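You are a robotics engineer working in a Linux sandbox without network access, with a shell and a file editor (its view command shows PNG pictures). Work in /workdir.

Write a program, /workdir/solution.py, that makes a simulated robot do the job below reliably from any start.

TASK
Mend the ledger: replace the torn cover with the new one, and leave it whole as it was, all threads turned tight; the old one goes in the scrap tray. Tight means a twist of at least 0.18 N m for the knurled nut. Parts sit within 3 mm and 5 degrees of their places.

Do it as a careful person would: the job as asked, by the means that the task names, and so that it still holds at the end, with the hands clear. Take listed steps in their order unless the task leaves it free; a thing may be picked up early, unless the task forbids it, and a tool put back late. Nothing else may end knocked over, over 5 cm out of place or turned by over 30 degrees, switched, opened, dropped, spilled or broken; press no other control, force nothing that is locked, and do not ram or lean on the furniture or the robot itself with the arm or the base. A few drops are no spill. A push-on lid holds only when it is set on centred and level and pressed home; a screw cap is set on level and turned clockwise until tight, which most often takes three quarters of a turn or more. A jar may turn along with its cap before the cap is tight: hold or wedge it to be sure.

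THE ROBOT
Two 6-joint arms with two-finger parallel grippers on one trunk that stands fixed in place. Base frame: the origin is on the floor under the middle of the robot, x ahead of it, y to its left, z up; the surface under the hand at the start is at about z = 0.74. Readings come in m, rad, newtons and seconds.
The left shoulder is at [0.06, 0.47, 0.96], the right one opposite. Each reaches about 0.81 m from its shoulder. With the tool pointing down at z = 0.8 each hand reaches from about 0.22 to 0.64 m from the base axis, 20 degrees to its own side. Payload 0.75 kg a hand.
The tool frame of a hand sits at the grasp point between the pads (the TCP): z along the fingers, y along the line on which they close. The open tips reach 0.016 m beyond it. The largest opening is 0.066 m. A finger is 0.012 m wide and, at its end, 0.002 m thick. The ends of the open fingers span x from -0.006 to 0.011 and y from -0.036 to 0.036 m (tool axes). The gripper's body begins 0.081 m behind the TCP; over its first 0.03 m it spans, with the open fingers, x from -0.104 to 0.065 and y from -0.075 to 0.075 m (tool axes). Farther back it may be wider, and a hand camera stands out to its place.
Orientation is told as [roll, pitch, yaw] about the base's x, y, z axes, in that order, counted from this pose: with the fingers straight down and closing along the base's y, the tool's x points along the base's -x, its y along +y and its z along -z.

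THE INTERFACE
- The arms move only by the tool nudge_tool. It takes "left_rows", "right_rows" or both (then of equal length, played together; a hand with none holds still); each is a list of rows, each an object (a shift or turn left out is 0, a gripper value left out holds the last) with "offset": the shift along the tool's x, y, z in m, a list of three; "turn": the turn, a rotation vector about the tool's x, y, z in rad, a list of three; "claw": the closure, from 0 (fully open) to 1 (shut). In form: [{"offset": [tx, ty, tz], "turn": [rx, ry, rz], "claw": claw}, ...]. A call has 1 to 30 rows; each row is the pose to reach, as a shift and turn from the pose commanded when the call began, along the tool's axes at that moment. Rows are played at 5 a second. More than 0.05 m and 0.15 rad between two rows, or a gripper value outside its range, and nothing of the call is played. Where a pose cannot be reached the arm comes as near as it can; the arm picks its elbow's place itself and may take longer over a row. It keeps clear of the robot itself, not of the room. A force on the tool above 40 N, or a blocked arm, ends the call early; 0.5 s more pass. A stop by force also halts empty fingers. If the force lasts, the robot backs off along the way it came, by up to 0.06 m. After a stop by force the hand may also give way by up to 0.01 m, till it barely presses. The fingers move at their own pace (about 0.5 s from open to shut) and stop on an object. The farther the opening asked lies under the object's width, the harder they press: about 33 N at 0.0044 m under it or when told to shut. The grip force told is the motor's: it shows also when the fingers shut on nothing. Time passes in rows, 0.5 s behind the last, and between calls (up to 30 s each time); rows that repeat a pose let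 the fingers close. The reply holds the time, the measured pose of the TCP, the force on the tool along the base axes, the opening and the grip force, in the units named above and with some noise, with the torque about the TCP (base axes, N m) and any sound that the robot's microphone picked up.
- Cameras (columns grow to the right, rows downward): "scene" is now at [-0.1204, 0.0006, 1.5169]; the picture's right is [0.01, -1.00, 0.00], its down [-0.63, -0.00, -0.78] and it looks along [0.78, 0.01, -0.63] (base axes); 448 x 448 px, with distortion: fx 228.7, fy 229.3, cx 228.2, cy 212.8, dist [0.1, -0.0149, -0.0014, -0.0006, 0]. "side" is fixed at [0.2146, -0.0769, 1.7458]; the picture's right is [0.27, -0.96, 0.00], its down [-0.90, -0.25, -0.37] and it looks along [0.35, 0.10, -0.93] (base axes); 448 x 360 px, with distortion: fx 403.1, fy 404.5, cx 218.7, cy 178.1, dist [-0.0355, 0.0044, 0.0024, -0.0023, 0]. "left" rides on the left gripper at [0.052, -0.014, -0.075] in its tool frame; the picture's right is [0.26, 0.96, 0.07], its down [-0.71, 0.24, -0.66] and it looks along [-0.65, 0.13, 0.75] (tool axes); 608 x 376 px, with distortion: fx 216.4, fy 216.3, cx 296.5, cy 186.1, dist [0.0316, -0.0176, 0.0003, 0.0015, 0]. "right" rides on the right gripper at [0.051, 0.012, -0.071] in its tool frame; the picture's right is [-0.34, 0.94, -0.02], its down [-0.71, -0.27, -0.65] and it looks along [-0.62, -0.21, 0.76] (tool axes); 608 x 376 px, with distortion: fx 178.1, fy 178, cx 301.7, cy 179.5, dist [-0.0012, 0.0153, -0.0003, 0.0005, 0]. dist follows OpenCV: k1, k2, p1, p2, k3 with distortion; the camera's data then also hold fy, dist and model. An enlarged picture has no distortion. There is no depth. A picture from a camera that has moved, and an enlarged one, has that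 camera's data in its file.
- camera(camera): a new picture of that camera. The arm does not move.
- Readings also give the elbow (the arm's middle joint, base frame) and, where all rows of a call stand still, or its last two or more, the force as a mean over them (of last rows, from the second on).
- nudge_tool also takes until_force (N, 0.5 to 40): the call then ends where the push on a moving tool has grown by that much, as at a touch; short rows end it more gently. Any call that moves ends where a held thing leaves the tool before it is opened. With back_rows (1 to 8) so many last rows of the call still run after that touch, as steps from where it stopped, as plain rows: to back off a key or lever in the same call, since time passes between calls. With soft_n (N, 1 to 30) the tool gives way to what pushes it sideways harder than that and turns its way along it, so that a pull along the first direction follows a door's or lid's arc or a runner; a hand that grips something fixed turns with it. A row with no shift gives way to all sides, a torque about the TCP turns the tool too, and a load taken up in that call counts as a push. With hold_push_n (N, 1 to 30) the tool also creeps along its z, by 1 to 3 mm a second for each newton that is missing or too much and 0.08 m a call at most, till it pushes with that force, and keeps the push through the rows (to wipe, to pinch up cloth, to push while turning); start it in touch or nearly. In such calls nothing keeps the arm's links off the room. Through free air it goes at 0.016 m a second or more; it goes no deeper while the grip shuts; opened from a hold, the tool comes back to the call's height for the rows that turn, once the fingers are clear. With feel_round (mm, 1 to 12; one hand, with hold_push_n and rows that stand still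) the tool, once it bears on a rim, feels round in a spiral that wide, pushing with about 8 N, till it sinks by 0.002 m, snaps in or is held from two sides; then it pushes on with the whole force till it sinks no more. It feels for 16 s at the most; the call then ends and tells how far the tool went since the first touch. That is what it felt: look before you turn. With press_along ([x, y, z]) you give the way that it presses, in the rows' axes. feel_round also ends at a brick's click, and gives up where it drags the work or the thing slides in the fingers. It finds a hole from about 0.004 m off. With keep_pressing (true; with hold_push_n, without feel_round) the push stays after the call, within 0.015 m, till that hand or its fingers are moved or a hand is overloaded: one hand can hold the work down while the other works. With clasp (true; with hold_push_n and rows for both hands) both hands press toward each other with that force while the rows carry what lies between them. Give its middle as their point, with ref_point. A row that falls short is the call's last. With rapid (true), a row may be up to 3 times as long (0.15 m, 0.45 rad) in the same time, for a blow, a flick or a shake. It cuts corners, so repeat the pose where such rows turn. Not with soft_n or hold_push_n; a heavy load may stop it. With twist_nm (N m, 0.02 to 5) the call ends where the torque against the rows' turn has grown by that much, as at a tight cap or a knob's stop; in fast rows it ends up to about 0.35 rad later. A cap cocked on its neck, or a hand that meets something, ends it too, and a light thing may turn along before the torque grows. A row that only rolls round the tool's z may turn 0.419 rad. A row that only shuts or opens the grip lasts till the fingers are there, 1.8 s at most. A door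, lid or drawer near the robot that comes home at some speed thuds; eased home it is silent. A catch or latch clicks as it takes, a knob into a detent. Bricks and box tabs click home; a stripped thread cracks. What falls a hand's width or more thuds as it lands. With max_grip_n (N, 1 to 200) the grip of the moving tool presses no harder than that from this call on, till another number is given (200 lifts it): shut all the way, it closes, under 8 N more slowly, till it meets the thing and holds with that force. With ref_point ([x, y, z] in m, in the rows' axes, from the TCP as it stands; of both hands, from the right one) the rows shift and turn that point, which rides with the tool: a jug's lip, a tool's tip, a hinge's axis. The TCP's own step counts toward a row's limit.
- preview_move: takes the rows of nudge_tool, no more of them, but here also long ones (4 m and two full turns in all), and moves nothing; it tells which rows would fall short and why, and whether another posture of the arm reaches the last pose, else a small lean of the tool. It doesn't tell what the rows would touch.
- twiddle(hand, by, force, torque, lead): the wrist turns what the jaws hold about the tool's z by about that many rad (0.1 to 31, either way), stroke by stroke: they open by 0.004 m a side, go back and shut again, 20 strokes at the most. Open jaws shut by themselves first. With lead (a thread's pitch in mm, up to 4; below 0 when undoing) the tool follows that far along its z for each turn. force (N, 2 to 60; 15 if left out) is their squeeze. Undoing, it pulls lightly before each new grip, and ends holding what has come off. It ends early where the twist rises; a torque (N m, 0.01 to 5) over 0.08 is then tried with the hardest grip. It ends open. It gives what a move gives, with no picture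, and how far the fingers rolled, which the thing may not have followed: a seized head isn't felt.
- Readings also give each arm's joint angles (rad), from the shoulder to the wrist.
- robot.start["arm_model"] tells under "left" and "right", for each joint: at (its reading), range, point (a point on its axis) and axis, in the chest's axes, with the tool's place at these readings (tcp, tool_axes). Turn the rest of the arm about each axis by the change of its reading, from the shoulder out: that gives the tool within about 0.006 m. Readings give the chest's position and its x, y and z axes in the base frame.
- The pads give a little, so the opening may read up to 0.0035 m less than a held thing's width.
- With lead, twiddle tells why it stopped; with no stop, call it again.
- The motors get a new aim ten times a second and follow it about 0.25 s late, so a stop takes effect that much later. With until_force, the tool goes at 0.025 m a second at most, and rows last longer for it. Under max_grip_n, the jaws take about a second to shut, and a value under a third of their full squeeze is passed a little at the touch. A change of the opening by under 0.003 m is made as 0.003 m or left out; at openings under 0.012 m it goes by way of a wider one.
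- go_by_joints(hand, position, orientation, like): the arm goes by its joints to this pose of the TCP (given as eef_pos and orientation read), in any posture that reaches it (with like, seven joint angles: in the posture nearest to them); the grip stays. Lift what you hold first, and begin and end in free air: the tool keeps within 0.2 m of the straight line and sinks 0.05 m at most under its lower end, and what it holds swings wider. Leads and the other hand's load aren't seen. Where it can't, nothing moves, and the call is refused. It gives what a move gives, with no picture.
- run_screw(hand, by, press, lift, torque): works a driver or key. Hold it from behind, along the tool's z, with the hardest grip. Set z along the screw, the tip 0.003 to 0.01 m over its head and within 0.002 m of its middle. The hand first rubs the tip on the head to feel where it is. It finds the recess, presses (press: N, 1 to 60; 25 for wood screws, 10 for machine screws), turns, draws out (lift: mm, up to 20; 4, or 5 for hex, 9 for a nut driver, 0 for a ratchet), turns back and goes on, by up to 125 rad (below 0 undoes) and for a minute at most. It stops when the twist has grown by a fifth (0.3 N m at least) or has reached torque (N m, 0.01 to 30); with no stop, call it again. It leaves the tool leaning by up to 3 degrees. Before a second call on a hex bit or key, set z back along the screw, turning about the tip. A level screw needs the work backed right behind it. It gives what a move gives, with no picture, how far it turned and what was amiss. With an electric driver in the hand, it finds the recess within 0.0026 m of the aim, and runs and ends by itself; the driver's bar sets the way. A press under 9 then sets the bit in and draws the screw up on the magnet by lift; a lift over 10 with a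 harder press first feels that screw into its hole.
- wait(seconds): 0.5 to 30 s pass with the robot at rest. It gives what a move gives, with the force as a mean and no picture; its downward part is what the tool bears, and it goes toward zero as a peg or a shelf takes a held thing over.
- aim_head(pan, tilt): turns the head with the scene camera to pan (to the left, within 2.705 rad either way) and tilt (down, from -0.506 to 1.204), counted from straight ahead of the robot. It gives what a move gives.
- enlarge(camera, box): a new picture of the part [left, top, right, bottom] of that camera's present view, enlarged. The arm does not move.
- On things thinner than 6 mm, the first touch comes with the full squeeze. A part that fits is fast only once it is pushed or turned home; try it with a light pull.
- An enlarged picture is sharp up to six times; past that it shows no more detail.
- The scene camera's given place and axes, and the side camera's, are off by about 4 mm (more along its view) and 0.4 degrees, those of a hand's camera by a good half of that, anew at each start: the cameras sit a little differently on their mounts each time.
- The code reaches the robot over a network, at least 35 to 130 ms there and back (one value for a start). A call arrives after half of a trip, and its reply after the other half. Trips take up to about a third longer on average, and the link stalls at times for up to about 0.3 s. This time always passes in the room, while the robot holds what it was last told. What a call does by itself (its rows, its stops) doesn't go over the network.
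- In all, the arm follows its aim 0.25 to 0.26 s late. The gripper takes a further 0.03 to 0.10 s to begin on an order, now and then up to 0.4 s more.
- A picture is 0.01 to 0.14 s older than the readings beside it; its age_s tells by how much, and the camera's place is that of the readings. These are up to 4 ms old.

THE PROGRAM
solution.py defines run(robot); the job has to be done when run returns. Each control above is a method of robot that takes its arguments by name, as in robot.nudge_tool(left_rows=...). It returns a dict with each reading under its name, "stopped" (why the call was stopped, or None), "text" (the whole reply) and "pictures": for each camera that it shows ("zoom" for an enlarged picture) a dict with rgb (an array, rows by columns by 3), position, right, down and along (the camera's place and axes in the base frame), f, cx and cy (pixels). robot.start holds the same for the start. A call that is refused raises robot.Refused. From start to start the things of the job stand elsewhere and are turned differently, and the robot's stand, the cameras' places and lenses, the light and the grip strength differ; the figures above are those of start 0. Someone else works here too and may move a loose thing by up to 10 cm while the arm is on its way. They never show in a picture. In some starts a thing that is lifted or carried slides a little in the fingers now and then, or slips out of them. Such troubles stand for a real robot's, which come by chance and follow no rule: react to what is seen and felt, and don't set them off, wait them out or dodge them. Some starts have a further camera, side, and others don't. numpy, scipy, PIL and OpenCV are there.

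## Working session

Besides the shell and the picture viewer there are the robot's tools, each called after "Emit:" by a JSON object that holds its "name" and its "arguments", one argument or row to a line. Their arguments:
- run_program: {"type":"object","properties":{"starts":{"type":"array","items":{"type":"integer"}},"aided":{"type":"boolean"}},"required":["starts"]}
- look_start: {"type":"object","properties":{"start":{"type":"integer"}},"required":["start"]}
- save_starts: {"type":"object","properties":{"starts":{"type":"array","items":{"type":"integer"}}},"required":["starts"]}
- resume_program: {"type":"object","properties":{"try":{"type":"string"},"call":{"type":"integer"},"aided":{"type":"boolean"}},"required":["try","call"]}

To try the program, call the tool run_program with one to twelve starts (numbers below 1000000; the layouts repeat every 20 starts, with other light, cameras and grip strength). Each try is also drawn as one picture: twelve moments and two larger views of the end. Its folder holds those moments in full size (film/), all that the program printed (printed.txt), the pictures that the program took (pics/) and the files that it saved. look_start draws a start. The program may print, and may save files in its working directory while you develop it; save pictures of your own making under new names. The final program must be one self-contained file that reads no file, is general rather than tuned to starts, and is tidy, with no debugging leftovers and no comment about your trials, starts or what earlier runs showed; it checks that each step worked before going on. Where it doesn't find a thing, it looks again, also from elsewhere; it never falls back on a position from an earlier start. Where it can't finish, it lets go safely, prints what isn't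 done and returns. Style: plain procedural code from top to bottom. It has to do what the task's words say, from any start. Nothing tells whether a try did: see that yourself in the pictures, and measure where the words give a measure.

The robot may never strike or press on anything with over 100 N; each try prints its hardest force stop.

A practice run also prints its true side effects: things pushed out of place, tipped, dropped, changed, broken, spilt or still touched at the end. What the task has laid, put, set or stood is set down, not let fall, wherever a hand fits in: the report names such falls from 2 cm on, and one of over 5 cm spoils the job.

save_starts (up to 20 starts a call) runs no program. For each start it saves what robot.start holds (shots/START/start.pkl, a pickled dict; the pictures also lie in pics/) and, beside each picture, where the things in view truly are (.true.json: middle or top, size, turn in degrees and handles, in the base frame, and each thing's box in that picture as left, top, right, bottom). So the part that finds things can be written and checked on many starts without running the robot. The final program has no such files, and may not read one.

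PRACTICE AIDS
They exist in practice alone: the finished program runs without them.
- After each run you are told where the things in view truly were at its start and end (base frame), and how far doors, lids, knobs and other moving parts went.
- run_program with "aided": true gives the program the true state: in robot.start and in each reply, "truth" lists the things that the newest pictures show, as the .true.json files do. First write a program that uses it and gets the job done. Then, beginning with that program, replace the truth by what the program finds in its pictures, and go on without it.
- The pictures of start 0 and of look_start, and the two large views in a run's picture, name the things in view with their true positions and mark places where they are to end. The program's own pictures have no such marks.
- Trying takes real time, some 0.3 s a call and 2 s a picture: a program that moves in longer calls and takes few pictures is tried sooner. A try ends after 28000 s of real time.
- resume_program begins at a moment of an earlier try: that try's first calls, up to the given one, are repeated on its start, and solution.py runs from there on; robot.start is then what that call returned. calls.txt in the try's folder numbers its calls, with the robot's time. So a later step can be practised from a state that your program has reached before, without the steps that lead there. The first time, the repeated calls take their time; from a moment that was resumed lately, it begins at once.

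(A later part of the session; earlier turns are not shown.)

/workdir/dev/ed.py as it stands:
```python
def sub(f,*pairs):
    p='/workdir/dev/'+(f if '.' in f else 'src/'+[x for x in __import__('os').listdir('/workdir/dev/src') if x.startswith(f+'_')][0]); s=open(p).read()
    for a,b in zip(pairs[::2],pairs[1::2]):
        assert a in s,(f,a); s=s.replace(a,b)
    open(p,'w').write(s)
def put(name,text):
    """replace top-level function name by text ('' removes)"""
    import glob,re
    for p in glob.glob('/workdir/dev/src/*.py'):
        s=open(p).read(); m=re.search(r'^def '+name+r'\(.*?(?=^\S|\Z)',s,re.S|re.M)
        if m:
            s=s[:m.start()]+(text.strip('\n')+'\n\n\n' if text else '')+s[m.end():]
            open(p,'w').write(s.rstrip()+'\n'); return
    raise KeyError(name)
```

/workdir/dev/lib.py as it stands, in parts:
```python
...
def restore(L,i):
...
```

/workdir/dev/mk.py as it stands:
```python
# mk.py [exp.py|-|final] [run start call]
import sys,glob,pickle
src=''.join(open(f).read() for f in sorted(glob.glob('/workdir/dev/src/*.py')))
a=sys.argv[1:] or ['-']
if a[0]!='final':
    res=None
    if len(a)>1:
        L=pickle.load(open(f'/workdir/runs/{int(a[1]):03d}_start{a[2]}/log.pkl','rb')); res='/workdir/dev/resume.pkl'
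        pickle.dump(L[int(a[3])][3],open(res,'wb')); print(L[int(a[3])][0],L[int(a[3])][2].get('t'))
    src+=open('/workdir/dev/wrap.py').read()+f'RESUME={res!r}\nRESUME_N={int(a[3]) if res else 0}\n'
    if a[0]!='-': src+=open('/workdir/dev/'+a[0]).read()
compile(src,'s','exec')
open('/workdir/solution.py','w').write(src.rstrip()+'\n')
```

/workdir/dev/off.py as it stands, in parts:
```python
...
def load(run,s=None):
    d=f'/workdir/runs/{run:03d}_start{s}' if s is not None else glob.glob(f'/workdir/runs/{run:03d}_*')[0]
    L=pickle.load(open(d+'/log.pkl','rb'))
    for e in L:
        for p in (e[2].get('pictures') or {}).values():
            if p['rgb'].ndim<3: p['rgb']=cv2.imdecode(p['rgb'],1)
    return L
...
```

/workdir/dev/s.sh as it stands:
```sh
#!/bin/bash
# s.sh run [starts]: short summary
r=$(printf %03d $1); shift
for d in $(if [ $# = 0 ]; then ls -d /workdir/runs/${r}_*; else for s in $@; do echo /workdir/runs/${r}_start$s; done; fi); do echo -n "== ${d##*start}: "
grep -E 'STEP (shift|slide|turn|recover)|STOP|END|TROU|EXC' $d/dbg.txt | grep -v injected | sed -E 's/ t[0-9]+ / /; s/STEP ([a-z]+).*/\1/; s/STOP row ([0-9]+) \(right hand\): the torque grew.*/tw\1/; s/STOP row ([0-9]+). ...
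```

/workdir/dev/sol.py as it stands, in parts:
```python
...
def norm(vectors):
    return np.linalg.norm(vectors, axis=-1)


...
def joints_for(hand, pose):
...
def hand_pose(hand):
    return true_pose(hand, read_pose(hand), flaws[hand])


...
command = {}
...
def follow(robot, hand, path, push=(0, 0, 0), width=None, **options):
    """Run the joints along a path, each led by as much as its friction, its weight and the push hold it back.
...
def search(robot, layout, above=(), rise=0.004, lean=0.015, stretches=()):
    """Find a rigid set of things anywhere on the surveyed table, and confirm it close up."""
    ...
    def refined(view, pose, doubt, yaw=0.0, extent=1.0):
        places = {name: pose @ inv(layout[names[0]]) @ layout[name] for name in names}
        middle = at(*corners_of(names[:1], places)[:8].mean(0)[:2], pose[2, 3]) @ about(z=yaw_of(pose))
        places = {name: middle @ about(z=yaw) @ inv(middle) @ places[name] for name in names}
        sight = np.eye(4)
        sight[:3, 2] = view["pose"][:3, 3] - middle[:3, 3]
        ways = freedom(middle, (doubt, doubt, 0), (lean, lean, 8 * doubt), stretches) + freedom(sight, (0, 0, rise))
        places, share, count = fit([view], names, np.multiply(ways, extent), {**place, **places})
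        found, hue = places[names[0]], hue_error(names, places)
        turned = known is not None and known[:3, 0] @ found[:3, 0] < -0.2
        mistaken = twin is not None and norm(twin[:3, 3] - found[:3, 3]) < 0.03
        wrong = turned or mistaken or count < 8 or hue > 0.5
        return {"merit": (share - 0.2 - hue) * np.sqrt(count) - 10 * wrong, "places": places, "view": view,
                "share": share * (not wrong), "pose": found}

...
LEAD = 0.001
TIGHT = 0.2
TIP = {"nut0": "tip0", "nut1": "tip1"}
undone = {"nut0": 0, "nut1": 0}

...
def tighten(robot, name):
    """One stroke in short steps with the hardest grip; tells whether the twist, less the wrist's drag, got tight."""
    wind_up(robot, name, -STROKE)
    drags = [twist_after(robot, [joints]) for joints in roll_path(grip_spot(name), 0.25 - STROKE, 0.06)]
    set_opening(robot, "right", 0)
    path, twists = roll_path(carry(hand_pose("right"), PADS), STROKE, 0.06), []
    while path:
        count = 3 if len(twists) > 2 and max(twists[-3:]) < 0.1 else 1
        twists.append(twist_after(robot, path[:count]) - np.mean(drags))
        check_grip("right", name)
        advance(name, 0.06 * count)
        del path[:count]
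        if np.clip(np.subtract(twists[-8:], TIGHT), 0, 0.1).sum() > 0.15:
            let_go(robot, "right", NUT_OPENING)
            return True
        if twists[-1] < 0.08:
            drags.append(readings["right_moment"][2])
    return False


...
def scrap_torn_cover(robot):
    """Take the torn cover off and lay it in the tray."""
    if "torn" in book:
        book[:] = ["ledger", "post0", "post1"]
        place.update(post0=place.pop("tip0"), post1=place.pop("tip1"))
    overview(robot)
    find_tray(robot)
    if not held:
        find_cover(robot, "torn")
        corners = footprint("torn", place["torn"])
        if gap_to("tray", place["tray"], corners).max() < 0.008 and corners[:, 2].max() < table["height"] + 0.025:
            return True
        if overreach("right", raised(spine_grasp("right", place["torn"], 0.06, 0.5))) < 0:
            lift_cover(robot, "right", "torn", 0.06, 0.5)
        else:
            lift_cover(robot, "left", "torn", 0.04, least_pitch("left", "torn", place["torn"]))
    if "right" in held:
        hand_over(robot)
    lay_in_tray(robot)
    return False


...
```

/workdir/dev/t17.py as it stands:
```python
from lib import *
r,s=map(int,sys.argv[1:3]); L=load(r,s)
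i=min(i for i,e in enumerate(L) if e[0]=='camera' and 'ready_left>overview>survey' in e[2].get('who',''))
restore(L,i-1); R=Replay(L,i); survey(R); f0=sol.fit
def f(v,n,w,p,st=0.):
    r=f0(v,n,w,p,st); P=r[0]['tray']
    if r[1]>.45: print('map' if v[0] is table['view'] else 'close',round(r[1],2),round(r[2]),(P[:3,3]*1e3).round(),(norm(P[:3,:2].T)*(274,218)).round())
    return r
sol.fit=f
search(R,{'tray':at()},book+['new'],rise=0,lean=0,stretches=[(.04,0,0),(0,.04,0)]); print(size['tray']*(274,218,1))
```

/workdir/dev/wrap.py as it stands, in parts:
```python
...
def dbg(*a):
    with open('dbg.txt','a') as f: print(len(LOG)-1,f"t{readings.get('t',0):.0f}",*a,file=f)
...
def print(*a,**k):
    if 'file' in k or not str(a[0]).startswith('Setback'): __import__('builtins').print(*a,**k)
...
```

```bash
cd /workdir/dev && python - <<'E'
from ed import *
sub('f','''        return {"merit": (share - 0.2 - hue) * np.sqrt(count) - 10 * wrong, "places": places, "view": view,
                "share": share * (not wrong), "pose": found}''','''        strain = 8 * abs(norm(found[:3, :3].T) - 1).max() ** 2
        return {"merit": (share - 0.2 - hue - strain) * np.sqrt(count) - 10 * wrong, "places": places, "view": view,
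                "share": share * (not wrong), "pose": found}''')
sub('k','corners).max() < 0.008 and','corners).max() < 0.04 and')
E
python t17.py 43 51 | tail -3; grep -B6 -A3 "TROUBLE" ../runs/042_start42/dbg.txt | cut -c1-170;  grep -B3 -A1 "TROUBLE" ../runs/043_start46/dbg.txt | cut -c1-170; python v.py 42 42 590 640 xx;python v.py 43 46 400 450 xx
```

```text
close 0.95 207 [549. 341. 741.] [264. 212.]
close 0.95 207 [549. 341. 741.] [264. 212.]
[264.2052 212.4022   1.    ]
606 t834   fit tray 0.96 136 d [-0.  0.  0.] [0. 0. 0.] -> [497.3 171.6 736.1] -156.2 0.0
606 t834   fit tray 0.96 136 d [0. 0. 0.] [0. 0. 0.] -> [497.3 171.6 736.1] 23.8 0.0
606 t834   fit tray 0.96 136 d [-0. -0.  0.] [0. 0. 0.] -> [497.3 171.6 736.1] -156.2 0.0
606 t834   fit tray 0.96 137 d [-0.  0.  0.] [ 0.  0. -0.] -> [497.3 171.6 736.1] 23.8 0.0
606 t834   fit tray 0.96 136 d [-0. -0.  0.] [ 0.  0. -0.] -> [497.3 171.6 736.1] 23.8 0.0
611 t845   fit nut1 0.00 12 d [0. 0. 0.] [0. 0. 0.] -> [ 395.  -443.7  736.7] 0.0 0.0
611 t845 TROUBLE the second nut isn't where it should be attempt>put_nut_on>set_nut_on>pick_nut>reach_nut>see_brass
614 t850 STEP put_nut_on nut1
622 t854   fit ledger+ 0.68 330 d [ 0.2 -0.1  0.2] [ 0.2 -0.4 -0. ] -> [ 511.7 -320.7  736.9] 0.4 0.5
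622 t854   fit ledger+ 0.45 298 d [-0.5  0.7  0.1] [ 0.2  0.4 -0.1] -> [ 511.1 -191.3  736.8] -179.6 0.5
423 t572   fit tray 0.97 181 d [0. 0. 0.] [ 0.  0. -0.] -> [574.7 313.2 732.5] 170.3 0.0
423 t572   fit tray 0.97 181 d [0. 0. 0.] [ 0.  0. -0.] -> [574.7 313.2 732.5] 170.3 0.0
428 t580   fit nut0 0.00 12 d [0. 0. 0.] [0. 0. 0.] -> [ 593.  -419.9  738.4] 0.0 0.0
428 t580 TROUBLE the first nut isn't where it should be attempt>put_nut_on>set_nut_on>pick_nut>reach_nut>see_brass
431 t584 STEP put_nut_on nut0
    590 TRUE back [ 498 -260  775  -90    0] new  [ 499 -260  786  -90    0] knur [ 435 -325  802    0    0] knur [ 383 -446  754    0    0] torn [488 152 759 114   0] scra [484 165 751 -66   0]
    609 TRUE knur [ 434 -495  754    0    0]
    610 TRUE knur [ 451 -511  754    0    0]
    611 TRUE knur [ 435 -324  802    0    0]
    400 TRUE back [405 -51 776 -89   0] new  [ 432 -304  756  -83    0] knur [ 583 -409  755    0    0] knur [ 507 -414  755    0    0] torn [569 314 759  81   0] scra [ 567  321  751 -100    0]
    402 TRUE new  [364 -13 830 -89   0]
    407 TRUE new  [404 -53 817 -89   0]
    409 TRUE new  [405 -52 806 -90   0]
    410 TRUE new  [406 -51 799 -90   0]
    411 TRUE new  [405 -52 791 -89   0]
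    412 TRUE new  [404 -52 787 -90   0]
    426 TRUE knur [ 580 -415  755    0    0]
    427 TRUE knur [ 553 -454  755    0    0]
```

```bash
cd /workdir; cd dev; cat > t18.py <<'E'
from lib import *
r,s,end=map(int,sys.argv[1:4]); L=load(r,s)
for i in range(end-14,end+3):
    nm,kw,rep,_=L[i]
    if 'right_moment' not in rep: continue
    T=rep.get('truth') or []
    restore(L,i); H=hand_pose('right')
    n=min([t for t in T if t['name']=='knurled nut'],key=lambda t:norm(np.array(t['centre'])-H[:3,3]),default=None); b=[t for t in T if t['name']=='new cover']
    print(i,round(np.degrees(rep['right_joint angles'][6]),1),'cmd',round(np.degrees(joints_for('right',command['right'])[5]),1),rep['right_moment'],rep['right_gripper_width'],n and round(n['yaw'],1),b and round(b[0]['yaw'],1))
print(L[end-3][2]['text'])
E
python t18.py 43 48 625
```

```text
611 -56.3 cmd -55.9 [-0.07, 0.36, 0.09] 0.0277 161.0 -92.0
612 -46.1 cmd -45.6 [0.11, 0.2, 0.09] 0.0277 151.0 -92.0
613 -35.5 cmd -35.3 [0.05, 0.38, 0.1] 0.0277 140.0 -92.0
614 -25.5 cmd -25.0 [0.2, 0.24, 0.04] 0.0277 130.0 -92.0
615 -15.4 cmd -14.7 [0.2, 0.22, 0.11] 0.0277 120.0 -92.0
616 -5.2 cmd -4.4 [0.15, 0.32, 0.11] 0.0277 110.0 -92.0
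617 5.0 cmd 5.9 [0.01, 0.32, 0.19] 0.0277 100.0 -92.0
618 15.2 cmd 16.2 [0.17, 0.27, 0.27] 0.0277 90.0 -92.0
619 18.2 cmd 19.6 [-0.03, 0.09, 0.38] 0.0277 87.0 -92.0
620 21.5 cmd 23.0 [0.0, 0.18, 0.4] 0.0277 84.0 -92.0
621 25.3 cmd 26.5 [0.07, 0.14, 0.32] 0.0277 84.0 -92.0
622 29.1 cmd 29.9 [0.15, -0.03, 0.24] 0.0277 84.0 -92.0
623 32.5 cmd 33.3 [-0.22, 0.06, 0.33] 0.0273 84.0 -92.0
624 32.6 cmd 32.6 [-0.05, 0.05, 0.02] 0.0441 84.0 -92.0
625 32.6 cmd 32.6 [-0.05, 0.02, 0.01] 0.0441 84.0 -92.0
627 32.6 cmd 32.6 [0.0, 0.03, 0.01] 0.0441 84.0 -92.0
t: 845.5
left_eef_pos: [0.2944, 0.5066, 1.0338]
left_orientation: [-0.025, -0.039, 0.217]
left_ft_force: [0.1, -1.7, -4.7]
left_moment: [0.05, -0.11, 0.1]
left_gripper_width: 0.0472
left_grasp_force: 0.1
left_joint angles: [-0.175, -0.426, 0.0, 2.077, 0.023, 1.45, 0.038]
left_elbow: [-0.009, 0.458, 1.258]
right_eef_pos: [0.3507, -0.157, 0.8006]
right_orientation: [-0.007, 0.03, 0.304]
right_ft_force: [-3.8, -3.5, -3.5]
right_moment: [0.15, -0.03, 0.24]
right_gripper_width: 0.0277
right_grasp_force: 28.8
right_joint angles: [0.819, 0.522, 0.0, 1.737, 0.01, 0.915, 0.508]
right_elbow: [0.197, -0.3229, 1.1898]
right joints allow a turn about the tool's z of: [2.443, -3.491]
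chest position: [-0.0, -0.0002, 0.9599]
chest axes: [[1.0, 0.0, 0.0], [0.0, 1.0, 0.0], [0.0, 0.0, 1.0]]
head pan, tilt: [0.002, 0.901]
```

```bash
cd /workdir/dev && python - <<'E'
from ed import *
sub('j','''0.1).sum() > 0.15:
            let_go''','''0.1).sum() > 0.15:
            if np.mean(twists[-2:]) < FIRM:
                follow(robot, "right", path[:2])
            let_go''','TIGHT = 0.2\n','TIGHT = 0.2\nFIRM = 0.32\n')
E
cat > t19.py <<'E'
from lib import *
import collections,re
C=collections.Counter()
for d in sorted(glob.glob('/workdir/runs/04[23]_*')+glob.glob('/workdir/runs/034_*')):
    r,s=int(d.split('/')[-1][:3]),int(d.split('start')[1]); L=load(r,s); mx=(0,)
    for i,(n,kw,rep,_) in enumerate(L):
        for l in rep.get('text','').splitlines():
            if re.search('sound|heard|thud|crack|click',l): print(r,s,i,l[:80],rep['who'][-40:])
        for h in('left','right'):
            if h+'_ft_force' in rep: mx=max(mx,(round(norm(np.array(rep[h+'_ft_force']))),i,rep.get('who','')[-50:]))
    print(r,s,mx)
E
python t19.py
```

```text
34 14 (22, 744, 'attempt>put_nut_on>set_nut_on>is_fast>creep')
34 15 (21, 101, 'attempt>make_room>slide_new_cover>touch_down>creep')
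34 16 (31, 358, '_new_cover>lower_new_cover>take_cover>settle>creep')
34 17 (24, 806, 'attempt>put_ledger_back>shift_ledger>glide')
34 18 (23, 107, 'attempt>make_room>slide_new_cover>touch_down>creep')
34 19 (26, 739, 'attempt>put_ledger_back>shift_ledger>glide')
34 4 (20, 661, 'attempt>put_nut_on>set_nut_on>is_fast>creep')
34 5 (25, 484, 'attempt>regain>lay_aside>touch_down>creep')
42 41 (33, 280, 't>take_nut_off>lay_aside>set_down>touch_down>creep')
42 42 (21, 49, 'attempt>ready_left>calibrate>travel')
43 44 (23, 347, 'empt>scrap_torn_cover>lay_in_tray>touch_down>creep')
43 45 (21, 100, 'attempt>make_room>shift_ledger>glide')
43 46 (22, 365, 'empt>scrap_torn_cover>lay_in_tray>touch_down>creep')
43 47 (21, 422, 'attempt>put_nut_on>set_nut_on>is_fast>creep')
43 48 (27, 366, 'empt>scrap_torn_cover>lay_in_tray>touch_down>creep')
43 49 (21, 52, 'attempt>ready_left>calibrate>steady_view')
43 50 (19, 840, 'attempt>put_ledger_back>shift_ledger>glide')
43 51 (33, 754, 'empt>scrap_torn_cover>lay_in_tray>touch_down>creep')
```

```bash
cd /workdir/dev && python v.py 43 49 352 385 'lower_new|regain' | cut -c1-110; python v.py 43 51 118 128 '.' | cut -c1-140; python mk.py -
```

```text
352 settle>creep r [ 461.  -394.2  760.6] F [ 2  1 -2] Mz 0.04 w 46.9 
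    352 TRUE back [ 470 -129  763  -96    0] new  [ 444 -330  743  -79    0] knur [ 520 -451  743    0    0] k
353 grip>set_opening r [ 461.3 -394.3  760.6] F [5 2 1] Mz -0.02 w 32.2 
354 move_over>glide r [ 432.8 -152.1  834.3] F [-8 -7  0] Mz 0.12 w 32.2 
    354 TRUE new  [433 -89 818 -95   0]
359 lower_new_cover>glide r [ 471.  -192.3  824.2] F [0 1 2] Mz -0.03 w 32.2 
    359 TRUE new  [ 472 -129  804  -95    0]
360 settle>creep r [ 469.  -192.6  820.8] F [-3 -1  3] Mz 0.02 w 32.2 
    360 TRUE new  [ 470 -129  801  -96    1]
361 settle>creep r [ 470.1 -194.   821.1] F [ 4  3 -5] Mz -0.06 w 32.2 
362 settle>creep r [ 470.1 -192.7  820.9] F [ 8  6 -4] Mz -0.03 w 32.2 
363 circle_down>creep r [ 470.  -194.   812.1] F [-2 -2  0] Mz 0.08 w 32.2 
    363 TRUE new  [ 471 -130  792  -96    1]
364 lower_new_cover>creep r [ 469.7 -193.7  802.7] F [-4 -2  2] Mz 0.07 w 32.2 
    364 TRUE new  [ 470 -130  782  -96    1]
365 touch_down>glide r [ 469.4 -194.   796.2] F [1 1 2] Mz 0.05 w 32.2 
    365 TRUE new  [ 470 -130  776  -96    1]
366 touch_down>creep r [ 470.  -193.7  794. ] F [-6 -6 11] Mz 0.11 w 32.2 
367 lower_new_cover>touch_down r [ 470.  -193.7  794. ] F [1 1 2] Mz 0.0 w 32.2 
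368 let_go>set_opening l [ 282.5  516.6 1040.8] F [-1  0  0] Mz 0.05 w 47.3 
369 withdraw>glide r [ 468.  -193.9  856. ] F [ 1  1 -8] Mz -0.03 w 32.2 
    369 TRUE new  [ 469 -131  835  -96    1]
370 regain>travel r [ 468.3 -193.7  856. ] F [ 4  3 -1] Mz -0.01 w 32.2 
371 move_over>glide r [ 481.  -379.3  778.2] F [1 1 2] Mz 0.03 w 32.2 
    371 TRUE new  [ 483 -315  757  -96    0]
372 touch_down>glide r [ 483.4 -379.8  765.5] F [-7 -2  1] Mz -0.03 w 32.2 
    372 TRUE new  [ 486 -316  744  -96    0]
373 touch_down>creep r [ 484.4 -379.1  763.9] F [-8 -2 16] Mz -0.07 w 32.2 
374 set_down>touch_down r [ 484.3 -379.1  764. ] F [3 1 2] Mz 0.01 w 32.2 
375 let_go>set_opening r [ 485.  -378.6  764.1] F [ 5  1 -2] Mz 0.0 w 44.1 
376 let_go>set_opening r [ 485.3 -378.3  764.2] F [1 0 0] Mz 0.0 w 47.3 
377 regain>glide r [ 484.5 -378.4  803.5] F [ 0  1 -6] Mz -0.06 w 47.3 
    118 TRUE back [452  29 775 -85   0] new  [ 430 -219  754 -100    0] knur [392 -43 805   0   0] knur [523 -32 803   0   0] torn [452  29 
119 take_cover>glide r [455.8 -38.5 798.8] F [-12 -13   2] Mz -0.05 w 46.5 
120 settle>creep r [456.7 -41.9 795.8] F [-11 -13   2] Mz -0.01 w 46.5 
121 grip>set_opening r [456.6 -41.3 796.2] F [0 1 0] Mz -0.04 w 34.7 
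122 shift_ledger>glide r [455.9 -38.3 804.8] F [-14 -19  -6] Mz 0.07 w 34.7 
    122 TRUE back [451  30 780 -85   3] knur [391 -40 814   0   3] knur [522 -30 812   0   3] torn [451  30 792 -85   3]
123 shift_ledger>glide r [431.1 -53.2 811.6] F [3 4 0] Mz -0.04 w 0.0 STOP
    123 TRUE back [443  21 775 -90   0] knur [377 -46 805   0   0] knur [509 -46 803   0   0] torn [443  21 787 -90   0]
124 let_go>set_opening l [ 282.7  517.1 1040.2] F [-4  0 -3] Mz -0.08 w 46.9 
125 let_go>set_opening r [429.7 -54.2 811.3] F [3 4 0] Mz -0.04 w 46.9 
126 regain>glide r [423.5 -53.2 845.7] F [ 1  0 -6] Mz -0.03 w 46.9 
127 park>travel l [ 282.3  516.7 1040.7] F [7 0 3] Mz 0.1 w 46.9 
128 withdraw>glide r [422.3 -54.1 856.1] F [ 0  1 -5] Mz -0.05 w 46.9 
```

Emit:
{"name": "run_program", "arguments": {
  "starts": [51,52,53,54,55,56,57,58,59,60],
  "aided": true
}}

```text
start 51: the program ran to its end; ended at 1331 s after 918 calls; force stops 0; side effects: none; picture: runs/044_start51/film.png
truly, at the start (base frame, m): back board middle [0.452, 0.029, 0.775], turned -85.0 degrees; page section middle [0.452, 0.027, 0.754], turned -85.0 degrees; page section middle [0.452, 0.027, 0.764], turned -85.0 degrees; page section middle [0.452, 0.027, 0.773], turned -85.0 degrees; new cover middle [0.461, -0.142, 0.754], turned -85.0 degrees; knurled nut middle [0.392, -0.043, 0.805], turned 179.0 degrees; knurled nut middle [0.523, -0.032, 0.803], turned -85.0 degrees; torn cover middle [0.452, 0.029, 0.787], turned -85.0 degrees; scrap tray top [0.553, 0.345, 0.75], turned -81.0 degrees; scrap tray middle [0.553, 0.345, 0.764], turned -81.0 degrees; guide card middle [0.407, 0.589, 0.795], turned -94.0 degrees
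truly, at the end (base frame, m): back board middle [0.45, 0.027, 0.775], turned -84.0 degrees; page section middle [0.45, 0.026, 0.754], turned -84.0 degrees; page section middle [0.45, 0.026, 0.764], turned -84.0 degrees; page section middle [0.45, 0.026, 0.773], turned -84.0 degrees; new cover middle [0.452, 0.028, 0.787], turned -85.0 degrees; knurled nut middle [0.391, -0.046, 0.803], turned -64.0 degrees; knurled nut middle [0.522, -0.033, 0.803], turned 33.0 degrees; torn cover middle [0.555, 0.329, 0.758], turned 99.0 degrees; scrap tray top [0.553, 0.345, 0.75], turned -81.0 degrees; guide card middle [0.407, 0.589, 0.795], turned -94.0 degrees; guide card middle [0.409, 0.622, 0.795], turned -94.0 degrees; guide card middle [0.412, 0.656, 0.795], turned -94.0 degrees; guide card middle [0.414, 0.69, 0.795], turned -94.0 degrees; guide card middle [0.417, 0.724, 0.795], turned -94.0 degrees; guide stand middle [0.414, 0.691, 0.758], turned -94.0 degrees; partition middle [0.542, -0.641, 0.828], turned -91.0 degrees

start 52: the program ran to its end; ended at 1043 s after 835 calls; force stops 0; side effects: none; picture: runs/044_start52/film.png
truly, at the start (base frame, m): back board middle [0.453, -0.012, 0.767], turned -103.0 degrees; page section middle [0.452, -0.013, 0.748], turned -103.0 degrees; page section middle [0.452, -0.013, 0.757], turned -103.0 degrees; page section middle [0.452, -0.013, 0.765], turned -103.0 degrees; new cover middle [0.408, -0.293, 0.748], turned -93.0 degrees; knurled nut middle [0.38, -0.057, 0.792], turned -103.0 degrees; knurled nut middle [0.497, -0.085, 0.793], turned -158.0 degrees; torn cover middle [0.453, -0.012, 0.777], turned -103.0 degrees; scrap tray top [0.511, 0.241, 0.744], turned -98.0 degrees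; scrap tray middle [0.511, 0.241, 0.759], turned -98.0 degrees
truly, at the end (base frame, m): back board middle [0.415, 0.047, 0.767], turned -42.0 degrees; page section middle [0.415, 0.046, 0.748], turned -42.0 degrees; page section middle [0.415, 0.046, 0.757], turned -42.0 degrees; page section middle [0.415, 0.047, 0.765], turned -42.0 degrees; new cover middle [0.408, -0.293, 0.748], turned -93.0 degrees; knurled nut middle [0.312, -0.151, 0.747], turned -178.0 degrees; knurled nut middle [0.584, -0.352, 0.747], turned 107.0 degrees; torn cover middle [0.507, 0.287, 0.752], turned 81.0 degrees; scrap tray top [0.509, 0.293, 0.744], turned -97.0 degrees; guide card middle [0.382, 0.578, 0.797], turned -93.0 degrees; guide card middle [0.384, 0.617, 0.797], turned -93.0 degrees; guide card middle [0.386, 0.656, 0.797], turned -93.0 degrees; guide card middle [0.388, 0.695, 0.797], turned -93.0 degrees; guide card middle [0.39, 0.734, 0.797], turned -93.0 degrees; guide stand middle [0.388, 0.695, 0.754], turned -93.0 degrees; guide card middle [0.392, 0.773, 0.797], turned -93.0 degrees
Not done: fitting the new cover, screwing the first nut tight, screwing the second nut tight, putting the ledger back in its place

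start 53: the program ran to its end; ended at 1304 s after 882 calls; force stops 0; side effects: none; picture: runs/044_start53/film.png
truly, at the start (base frame, m): back board middle [0.421, -0.034, 0.772], turned -76.0 degrees; page section middle [0.422, -0.035, 0.752], turned -76.0 degrees; page section middle [0.422, -0.035, 0.761], turned -76.0 degrees; page section middle [0.422, -0.035, 0.77], turned -76.0 degrees; new cover middle [0.56, -0.306, 0.752], turned -76.0 degrees; knurled nut middle [0.376, -0.11, 0.798], turned -76.0 degrees; knurled nut middle [0.497, -0.081, 0.799], turned 78.0 degrees; torn cover middle [0.421, -0.034, 0.783], turned -76.0 degrees; scrap tray top [0.407, 0.254, 0.747], turned -88.0 degrees; scrap tray middle [0.407, 0.254, 0.76], turned -88.0 degrees; leaflet middle [0.73, 0.048, 0.873], turned -87.0 degrees
truly, at the end (base frame, m): back board middle [0.421, -0.035, 0.772], turned -76.0 degrees; page section middle [0.421, -0.037, 0.752], turned -76.0 degrees; page section middle [0.421, -0.037, 0.761], turned -76.0 degrees; page section middle [0.421, -0.037, 0.77], turned -76.0 degrees; new cover middle [0.422, -0.035, 0.783], turned -76.0 degrees; knurled nut middle [0.376, -0.112, 0.798], turned 148.0 degrees; knurled nut middle [0.497, -0.082, 0.798], turned 33.0 degrees; torn cover middle [0.41, 0.252, 0.755], turned 93.0 degrees; scrap tray top [0.407, 0.254, 0.747], turned -88.0 degrees; guide card middle [0.289, 0.517, 0.793], turned -115.0 degrees; guide card middle [0.303, 0.547, 0.793], turned -115.0 degrees; guide card middle [0.318, 0.577, 0.793], turned -115.0 degrees; guide card middle [0.332, 0.607, 0.793], turned -115.0 degrees; guide card middle [0.346, 0.638, 0.793], turned -115.0 degrees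; guide stand middle [0.332, 0.609, 0.756], turned -115.0 degrees; guide card middle [0.36, 0.668, 0.793], turned -115.0 degrees

start 54: the program ran to its end; ended at 1279 s after 902 calls; force stops 0; side effects: none; picture: runs/044_start54/film.png
truly, at the start (base frame, m): back board middle [0.423, -0.015, 0.779], turned -103.0 degrees; page section middle [0.423, -0.016, 0.76], turned -103.0 degrees; page section middle [0.423, -0.016, 0.769], turned -103.0 degrees; page section middle [0.423, -0.016, 0.777], turned -103.0 degrees; new cover middle [0.457, -0.093, 0.756], turned -92.0 degrees; knurled nut middle [0.353, -0.059, 0.805], turned 12.0 degrees; knurled nut middle [0.466, -0.086, 0.803], turned -103.0 degrees; torn cover middle [0.423, -0.015, 0.789], turned -103.0 degrees; scrap tray top [0.554, 0.24, 0.753], turned -112.0 degrees; scrap tray middle [0.554, 0.24, 0.767], turned -112.0 degrees
truly, at the end (base frame, m): back board middle [0.408, -0.027, 0.775], turned -110.0 degrees; page section middle [0.408, -0.028, 0.757], turned -110.0 degrees; page section middle [0.408, -0.029, 0.765], turned -110.0 degrees; page section middle [0.408, -0.028, 0.774], turned -110.0 degrees; new cover middle [0.409, -0.027, 0.785], turned -110.0 degrees; knurled nut middle [0.334, -0.063, 0.8], turned 124.0 degrees; knurled nut middle [0.443, -0.102, 0.8], turned -4.0 degrees; torn cover middle [0.552, 0.233, 0.76], turned 67.0 degrees; scrap tray top [0.554, 0.24, 0.753], turned -112.0 degrees; grooved shelf middle [0.423, -0.646, 0.769], turned -95.0 degrees; guide card middle [0.502, 0.645, 0.802], turned -94.0 degrees; guide card middle [0.505, 0.681, 0.802], turned -94.0 degrees; partition middle [0.597, -0.613, 0.832], turned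 -94.0 degrees; guide card middle [0.508, 0.717, 0.802], turned -94.0 degrees; guide card middle [0.511, 0.753, 0.802], turned -94.0 degrees; partition middle [0.643, -0.616, 0.832], turned -94.0 degrees

start 55: the program ran to its end; ended at 601 s after 535 calls; force stops 0; side effects: none; picture: runs/044_start55/film.png
truly, at the start (base frame, m): back board middle [0.466, -0.163, 0.76], turned -142.0 degrees; page section middle [0.465, -0.165, 0.741], turned -142.0 degrees; page section middle [0.465, -0.165, 0.75], turned -142.0 degrees; page section middle [0.465, -0.164, 0.758], turned -142.0 degrees; new cover middle [0.445, -0.294, 0.738], turned -104.0 degrees; knurled nut middle [0.383, -0.154, 0.785], turned 51.0 degrees; knurled nut middle [0.456, -0.246, 0.786], turned -142.0 degrees; torn cover middle [0.467, -0.163, 0.77], turned -142.0 degrees; scrap tray top [0.525, 0.177, 0.735], turned -102.0 degrees; partition middle [0.531, -0.655, 0.814], turned -96.0 degrees; partition middle [0.577, -0.661, 0.814], turned -96.0 degrees; grooved shelf middle [0.363, -0.714, 0.75], turned -96.0 degrees; partition stand middle [0.547, -0.725, 0.743], turned -96.0 degrees; partition middle [0.518, -0.79, 0.814], turned -96.0 degrees; scrap tray middle [0.525, 0.177, 0.748], turned -102.0 degrees
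truly, at the end (base frame, m): back board middle [0.461, -0.165, 0.757], turned -143.0 degrees; page section middle [0.46, -0.166, 0.738], turned -143.0 degrees; page section middle [0.46, -0.166, 0.747], turned -143.0 degrees; page section middle [0.46, -0.166, 0.756], turned -143.0 degrees; new cover middle [0.404, -0.383, 0.738], turned -104.0 degrees; knurled nut middle [0.586, -0.421, 0.738], turned -61.0 degrees; knurled nut middle [0.334, -0.224, 0.738], turned 153.0 degrees; torn cover middle [0.583, 0.413, 0.738], turned -114.0 degrees; scrap tray top [0.525, 0.177, 0.735], turned -102.0 degrees; guide card middle [0.464, 0.609, 0.781], turned -96.0 degrees; guide card middle [0.468, 0.643, 0.781], turned -96.0 degrees; scrap tray middle [0.525, 0.177, 0.748], turned -102.0 degrees; guide card middle [0.471, 0.677, 0.781], turned -96.0 degrees; guide card middle [0.475, 0.711, 0.781], turned -96.0 degrees; guide stand middle [0.475, 0.712, 0.743], turned -96.0 degrees; guide card middle [0.478, 0.745, 0.781], turned -96.0 degrees
Not done: scrapping the torn cover, fitting the new cover, screwing the first nut tight, screwing the second nut tight, putting the ledger back in its place

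start 56: the program ran to its end; ended at 1109 s after 752 calls; force stops 0; side effects: none; picture: runs/044_start56/film.png
truly, at the start (base frame, m): back board middle [0.449, -0.043, 0.778], turned -105.0 degrees; page section middle [0.449, -0.045, 0.757], turned -105.0 degrees; page section middle [0.449, -0.045, 0.767], turned -105.0 degrees; page section middle [0.449, -0.045, 0.776], turned -105.0 degrees; new cover middle [0.456, -0.226, 0.754], turned -84.0 degrees; knurled nut middle [0.368, -0.09, 0.807], turned -105.0 degrees; knurled nut middle [0.495, -0.124, 0.808], turned 59.0 degrees; torn cover middle [0.449, -0.043, 0.789], turned -105.0 degrees; scrap tray top [0.449, 0.289, 0.75], turned -98.0 degrees; scrap tray middle [0.449, 0.289, 0.764], turned -98.0 degrees
truly, at the end (base frame, m): back board middle [0.434, -0.055, 0.776], turned -110.0 degrees; page section middle [0.434, -0.056, 0.755], turned -110.0 degrees; page section middle [0.434, -0.056, 0.764], turned -110.0 degrees; page section middle [0.434, -0.056, 0.774], turned -110.0 degrees; new cover middle [0.434, -0.055, 0.787], turned -110.0 degrees; knurled nut middle [0.349, -0.095, 0.804], turned -179.0 degrees; knurled nut middle [0.473, -0.14, 0.804], turned -107.0 degrees; torn cover middle [0.452, 0.283, 0.759], turned 83.0 degrees; scrap tray top [0.449, 0.289, 0.75], turned -98.0 degrees; guide card middle [0.336, 0.541, 0.8], turned -63.0 degrees; guide card middle [0.319, 0.574, 0.8], turned -63.0 degrees; guide card middle [0.353, 0.508, 0.8], turned -63.0 degrees; guide card middle [0.303, 0.607, 0.8], turned -63.0 degrees; guide card middle [0.286, 0.64, 0.8], turned -63.0 degrees; guide card middle [0.27, 0.673, 0.8], turned -63.0 degrees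; guide stand middle [0.302, 0.608, 0.759], turned -63.0 degrees

start 57: the program ran to its end; ended at 1165 s after 819 calls; force stops 0; side effects: none; picture: runs/044_start57/film.png
truly, at the start (base frame, m): back board middle [0.515, -0.082, 0.765], turned -97.0 degrees; page section middle [0.515, -0.084, 0.746], turned -97.0 degrees; page section middle [0.515, -0.084, 0.755], turned -97.0 degrees; page section middle [0.515, -0.084, 0.764], turned -97.0 degrees; new cover middle [0.612, -0.277, 0.745], turned -67.0 degrees; knurled nut middle [0.445, -0.137, 0.793], turned -38.0 degrees; knurled nut middle [0.569, -0.153, 0.792], turned -97.0 degrees; torn cover middle [0.515, -0.082, 0.776], turned -97.0 degrees; scrap tray top [0.518, 0.233, 0.741], turned -61.0 degrees; scrap tray middle [0.518, 0.233, 0.755], turned -61.0 degrees
truly, at the end (base frame, m): back board middle [0.517, -0.082, 0.765], turned -97.0 degrees; page section middle [0.516, -0.083, 0.746], turned -97.0 degrees; page section middle [0.516, -0.083, 0.755], turned -97.0 degrees; page section middle [0.516, -0.083, 0.764], turned -97.0 degrees; new cover middle [0.517, -0.081, 0.776], turned -97.0 degrees; knurled nut middle [0.447, -0.137, 0.792], turned -12.0 degrees; knurled nut middle [0.571, -0.152, 0.792], turned -73.0 degrees; torn cover middle [0.515, 0.221, 0.749], turned 118.0 degrees; scrap tray top [0.518, 0.233, 0.741], turned -61.0 degrees; guide card middle [0.424, 0.595, 0.787], turned -90.0 degrees; guide card middle [0.424, 0.629, 0.787], turned -90.0 degrees; guide card middle [0.424, 0.662, 0.787], turned -90.0 degrees; guide card middle [0.424, 0.696, 0.787], turned -90.0 degrees; guide card middle [0.424, 0.73, 0.787], turned -90.0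 degrees; guide stand middle [0.424, 0.697, 0.749], turned -90.0 degrees; guide card middle [0.424, 0.764, 0.787], turned -90.0 degrees

start 58: the program ran to its end; ended at 1344 s after 927 calls; force stops 0; side effects: none; picture: runs/044_start58/film.png
truly, at the start (base frame, m): back board middle [0.478, -0.204, 0.763], turned -116.0 degrees; page section middle [0.477, -0.206, 0.744], turned -116.0 degrees; page section middle [0.477, -0.205, 0.753], turned -116.0 degrees; page section middle [0.477, -0.205, 0.762], turned -116.0 degrees; new cover middle [0.51, -0.333, 0.74], turned -120.0 degrees; knurled nut middle [0.395, -0.233, 0.792], turned -116.0 degrees; knurled nut middle [0.507, -0.286, 0.793], turned 131.0 degrees; torn cover middle [0.478, -0.203, 0.774], turned -116.0 degrees; scrap tray top [0.465, 0.159, 0.736], turned -119.0 degrees; scrap tray middle [0.465, 0.159, 0.749], turned -119.0 degrees; partition middle [0.474, -0.743, 0.815], turned -96.0 degrees; partition middle [0.519, -0.748, 0.815], turned -96.0 degrees
truly, at the end (base frame, m): back board middle [0.458, -0.217, 0.76], turned -119.0 degrees; page section middle [0.457, -0.217, 0.74], turned -119.0 degrees; page section middle [0.457, -0.217, 0.749], turned -119.0 degrees; page section middle [0.457, -0.217, 0.758], turned -119.0 degrees; new cover middle [0.458, -0.216, 0.771], turned -119.0 degrees; knurled nut middle [0.373, -0.241, 0.786], turned 161.0 degrees; knurled nut middle [0.481, -0.302, 0.786], turned 54.0 degrees; torn cover middle [0.463, 0.155, 0.744], turned 60.0 degrees; scrap tray top [0.465, 0.159, 0.736], turned -119.0 degrees; guide card middle [0.402, 0.512, 0.787], turned -96.0 degrees; guide card middle [0.406, 0.549, 0.787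], turned -96.0 degrees; guide card middle [0.409, 0.586, 0.787], turned -96.0 degrees; guide card middle [0.413, 0.624, 0.787], turned -96.0 degrees; guide card middle [0.417, 0.661, 0.787], turned -96.0 degrees; guide stand middle [0.413, 0.625, 0.745], turned -96.0 degrees; guide card middle [0.42, 0.698, 0.787], turned -96.0 degrees

start 59: the program ran to its end; ended at 1186 s after 852 calls; force stops 0; side effects: none; picture: runs/044_start59/film.png
truly, at the start (base frame, m): back board middle [0.423, 0.062, 0.772], turned -93.0 degrees; page section middle [0.423, 0.061, 0.752], turned -93.0 degrees; page section middle [0.423, 0.061, 0.761], turned -93.0 degrees; page section middle [0.423, 0.061, 0.77], turned -93.0 degrees; new cover middle [0.58, -0.249, 0.752], turned -83.0 degrees; knurled nut middle [0.358, 0.004, 0.8], turned 123.0 degrees; knurled nut middle [0.481, -0.004, 0.799], turned -169.0 degrees; torn cover middle [0.423, 0.062, 0.783], turned -93.0 degrees; scrap tray top [0.481, 0.324, 0.748], turned -84.0 degrees; scrap tray middle [0.481, 0.324, 0.76], turned -84.0 degrees
truly, at the end (base frame, m): back board middle [0.423, 0.058, 0.772], turned -93.0 degrees; page section middle [0.423, 0.057, 0.752], turned -93.0 degrees; page section middle [0.423, 0.057, 0.761], turned -93.0 degrees; page section middle [0.423, 0.056, 0.77], turned -93.0 degrees; new cover middle [0.424, 0.059, 0.783], turned -93.0 degrees; knurled nut middle [0.359, -0.001, 0.798], turned -97.0 degrees; knurled nut middle [0.482, -0.008, 0.798], turned -48.0 degrees; torn cover middle [0.484, 0.321, 0.756], turned 96.0 degrees; scrap tray top [0.481, 0.324, 0.748], turned -84.0 degrees; guide card middle [0.464, 0.591, 0.8], turned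 -102.0 degrees; guide card middle [0.472, 0.628, 0.8], turned -102.0 degrees; grooved shelf middle [0.356, -0.696, 0.765], turned -107.0 degrees; guide card middle [0.48, 0.665, 0.8], turned -102.0 degrees; partition middle [0.534, -0.617, 0.827], turned -95.0 degrees; guide card middle [0.488, 0.702, 0.8], turned -102.0 degrees; partition middle [0.58, -0.621, 0.827], turned -95.0 degrees

start 60: the program ran to its end; ended at 1174 s after 858 calls; force stops 0; side effects: none; picture: runs/044_start60/film.png
truly, at the start (base frame, m): back board middle [0.547, -0.125, 0.772], turned -79.0 degrees; page section middle [0.547, -0.127, 0.751], turned -79.0 degrees; page section middle [0.547, -0.127, 0.76], turned -79.0 degrees; new cover middle [0.577, -0.276, 0.748], turned -85.0 degrees; knurled nut middle [0.495, -0.201, 0.801], turned -79.0 degrees; knurled nut middle [0.623, -0.177, 0.802], turned -144.0 degrees; torn cover middle [0.547, -0.125, 0.783], turned -79.0 degrees; scrap tray top [0.544, 0.266, 0.743], turned -95.0 degrees; scrap tray middle [0.544, 0.266, 0.756], turned -95.0 degrees
truly, at the end (base frame, m): back board middle [0.549, -0.127, 0.769], turned -79.0 degrees; page section middle [0.548, -0.128, 0.749], turned -79.0 degrees; page section middle [0.548, -0.128, 0.758], turned -79.0 degrees; page section middle [0.548, -0.128, 0.767], turned -79.0 degrees; new cover middle [0.55, -0.127, 0.781], turned -79.0 degrees; knurled nut middle [0.497, -0.204, 0.797], turned -109.0 degrees; knurled nut middle [0.625, -0.179, 0.797], turned -171.0 degrees; torn cover middle [0.544, 0.252, 0.752], turned 86.0 degrees; scrap tray top [0.545, 0.266, 0.743], turned -95.0 degrees; guide card middle [0.465, 0.54, 0.795],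 turned -90.0 degrees; guide card middle [0.465, 0.577, 0.795], turned -90.0 degrees; guide card middle [0.465, 0.615, 0.795], turned -90.0 degrees; guide card middle [0.465, 0.652, 0.795], turned -90.0 degrees; guide card middle [0.465, 0.69, 0.795], turned -90.0 degrees; guide stand middle [0.465, 0.654, 0.753], turned -90.0 degrees; guide card middle [0.465, 0.727, 0.795], turned -90.0 degrees
```

```bash
cd /workdir/dev; ./s.sh 44 | cut -c1-420; cat > d.sh <<'E'
#!/bin/bash
# d.sh run start first last : condensed dbg
awk -v a=$3 -v b=$4 '$1>=a && $1<=b' /workdir/runs/$(printf %03d $1)_start$2/dbg.txt | awk '{k=$1" "$3" "$4; if(k!=p && last!="") print last; p=k; last=$0} END{print last}' | sed -E 's/ t[0-9]+ +/ /; s/\[ +/[/g; s/ +/ /g' | cut -c1-150
E
chmod +x d.sh; python v.py 44 52 200 420 xx | cut -c1-150 | tail -32
```

```text
== 51: 90 slide|112 shift|318 lost1|318 T:move_over>glide>note_command|645 T:pick_nut>reach_nut>see_brass|657 recover|893 shift|918 END real 1345 cpu 55|
== 52: 90 shift|328 T:take_cover>grip>check_grip|339 lost4|339 T:move_over>glide>note_command|356 T:lift_cover>take_cover>look|374 T:lift_cover>take_cover>look|390 T:lift_cover>take_cover>look|410 T:lift_cover>take_cover>look|429 T:lift_cover>take_cover>look|449 T:lift_cover>take_cover>look|469 T:lift_cover>take_cover>look|488 T:lift_cover>take_cover>look|507 T:lift_cover>take_cover>look|587 T:lower_new_cover>see_pos
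== 53: 90 shift|253 lost18|253 T:move_over>glide>note_command|265 recover|280 turn|306 recover|856 shift|882 END real 1261 cpu 56|
== 54: 92 shift|117 slide|144 shift|902 END real 1283 cpu 58|
== 55: 90 slide|310 T:scrap_torn_cover>lay_in_tray>look|324 T:scrap_torn_cover>lay_in_tray>look|338 T:scrap_torn_cover>lay_in_tray>look|352 T:scrap_torn_cover>lay_in_tray>look|366 T:scrap_torn_cover>lay_in_tray>look|380 T:scrap_torn_cover>lay_in_tray>look|394 T:scrap_torn_cover>lay_in_tray>look|408 T:scrap_torn_cover>lay_in_tray>look|422 T:scrap_torn_cover>lay_in_tray>look|436 T:scrap_torn_cover>lay_in_tray>look|450 
== 56: 93 slide|262 lost20|262 T:stroke>spin>note_command|274 recover|752 END real 1028 cpu 51|
== 57: 90 slide|114 shift|793 shift|819 END real 1111 cpu 49|
== 58: 90 slide|732 tw18|927 END real 1329 cpu 43|
== 59: 95 shift|366 T:take_cover>grip>check_grip|409 lost4|409 T:lower_new_cover>creep>note_command|825 shift|852 END real 1106 cpu 63|
== 60: 95 slide|118 shift|415 lost7|415 T:move_over>glide>note_command|426 recover|832 shift|858 END real 1164 cpu 54|
    200 TRUE back [ 437  -37  767 -105    0] new  [ 408 -293  748  -93    0] knur [ 312 -151  747    0    0] knur [ 479 -111  793    0    0] torn [ 43
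    243 TRUE knur [ 481 -113  796    0    0]
    248 TRUE torn [ 439  -40  778 -104    0]
    260 TRUE back [ 439  -40  767 -105    0]
    266 TRUE knur [ 481 -115  799    0    3]
    267 TRUE knur [ 312 -151  747    0    0] knur [ 482 -115  799    0    0]
    274 TRUE knur [ 482 -114  806    0    1]
    276 TRUE knur [ 481 -116  831    0    1]
    277 TRUE knur [ 312 -151  747    0    0]
    278 TRUE knur [ 583 -354  768    0    2]
    279 TRUE knur [ 582 -354  755    0    2]
    280 TRUE knur [ 582 -353  748    0    2]
    281 TRUE knur [ 312 -151  747    0    0]
    310 TRUE back [ 434  -45  770 -106    1] torn [ 435  -46  796 -106    9]
    313 TRUE back [ 427  -52  778 -107    5] torn [ 429  -52  805 -107   12]
    316 TRUE back [431  54 776 -55   7] torn [436   6 811 -20  13] scra [509 292 744 -97   0]
    317 TRUE back [414  50 776 -42   7] torn [430   4 811  -6  14]
    325 TRUE back [415  47 767 -42   0] torn [431   1 810  -5  15]
    339 TRUE torn [420   4 797  -9  10]
    354 TRUE torn [421   3 805  -9   5]
    359 TRUE torn [420   5 797  -9  10]
    372 TRUE torn [421   4 805  -9   6]
    377 TRUE torn [420   5 797  -9  10]
    388 TRUE torn [421   4 805 -10   6]
    393 TRUE torn [420   5 797 -10  10]
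```

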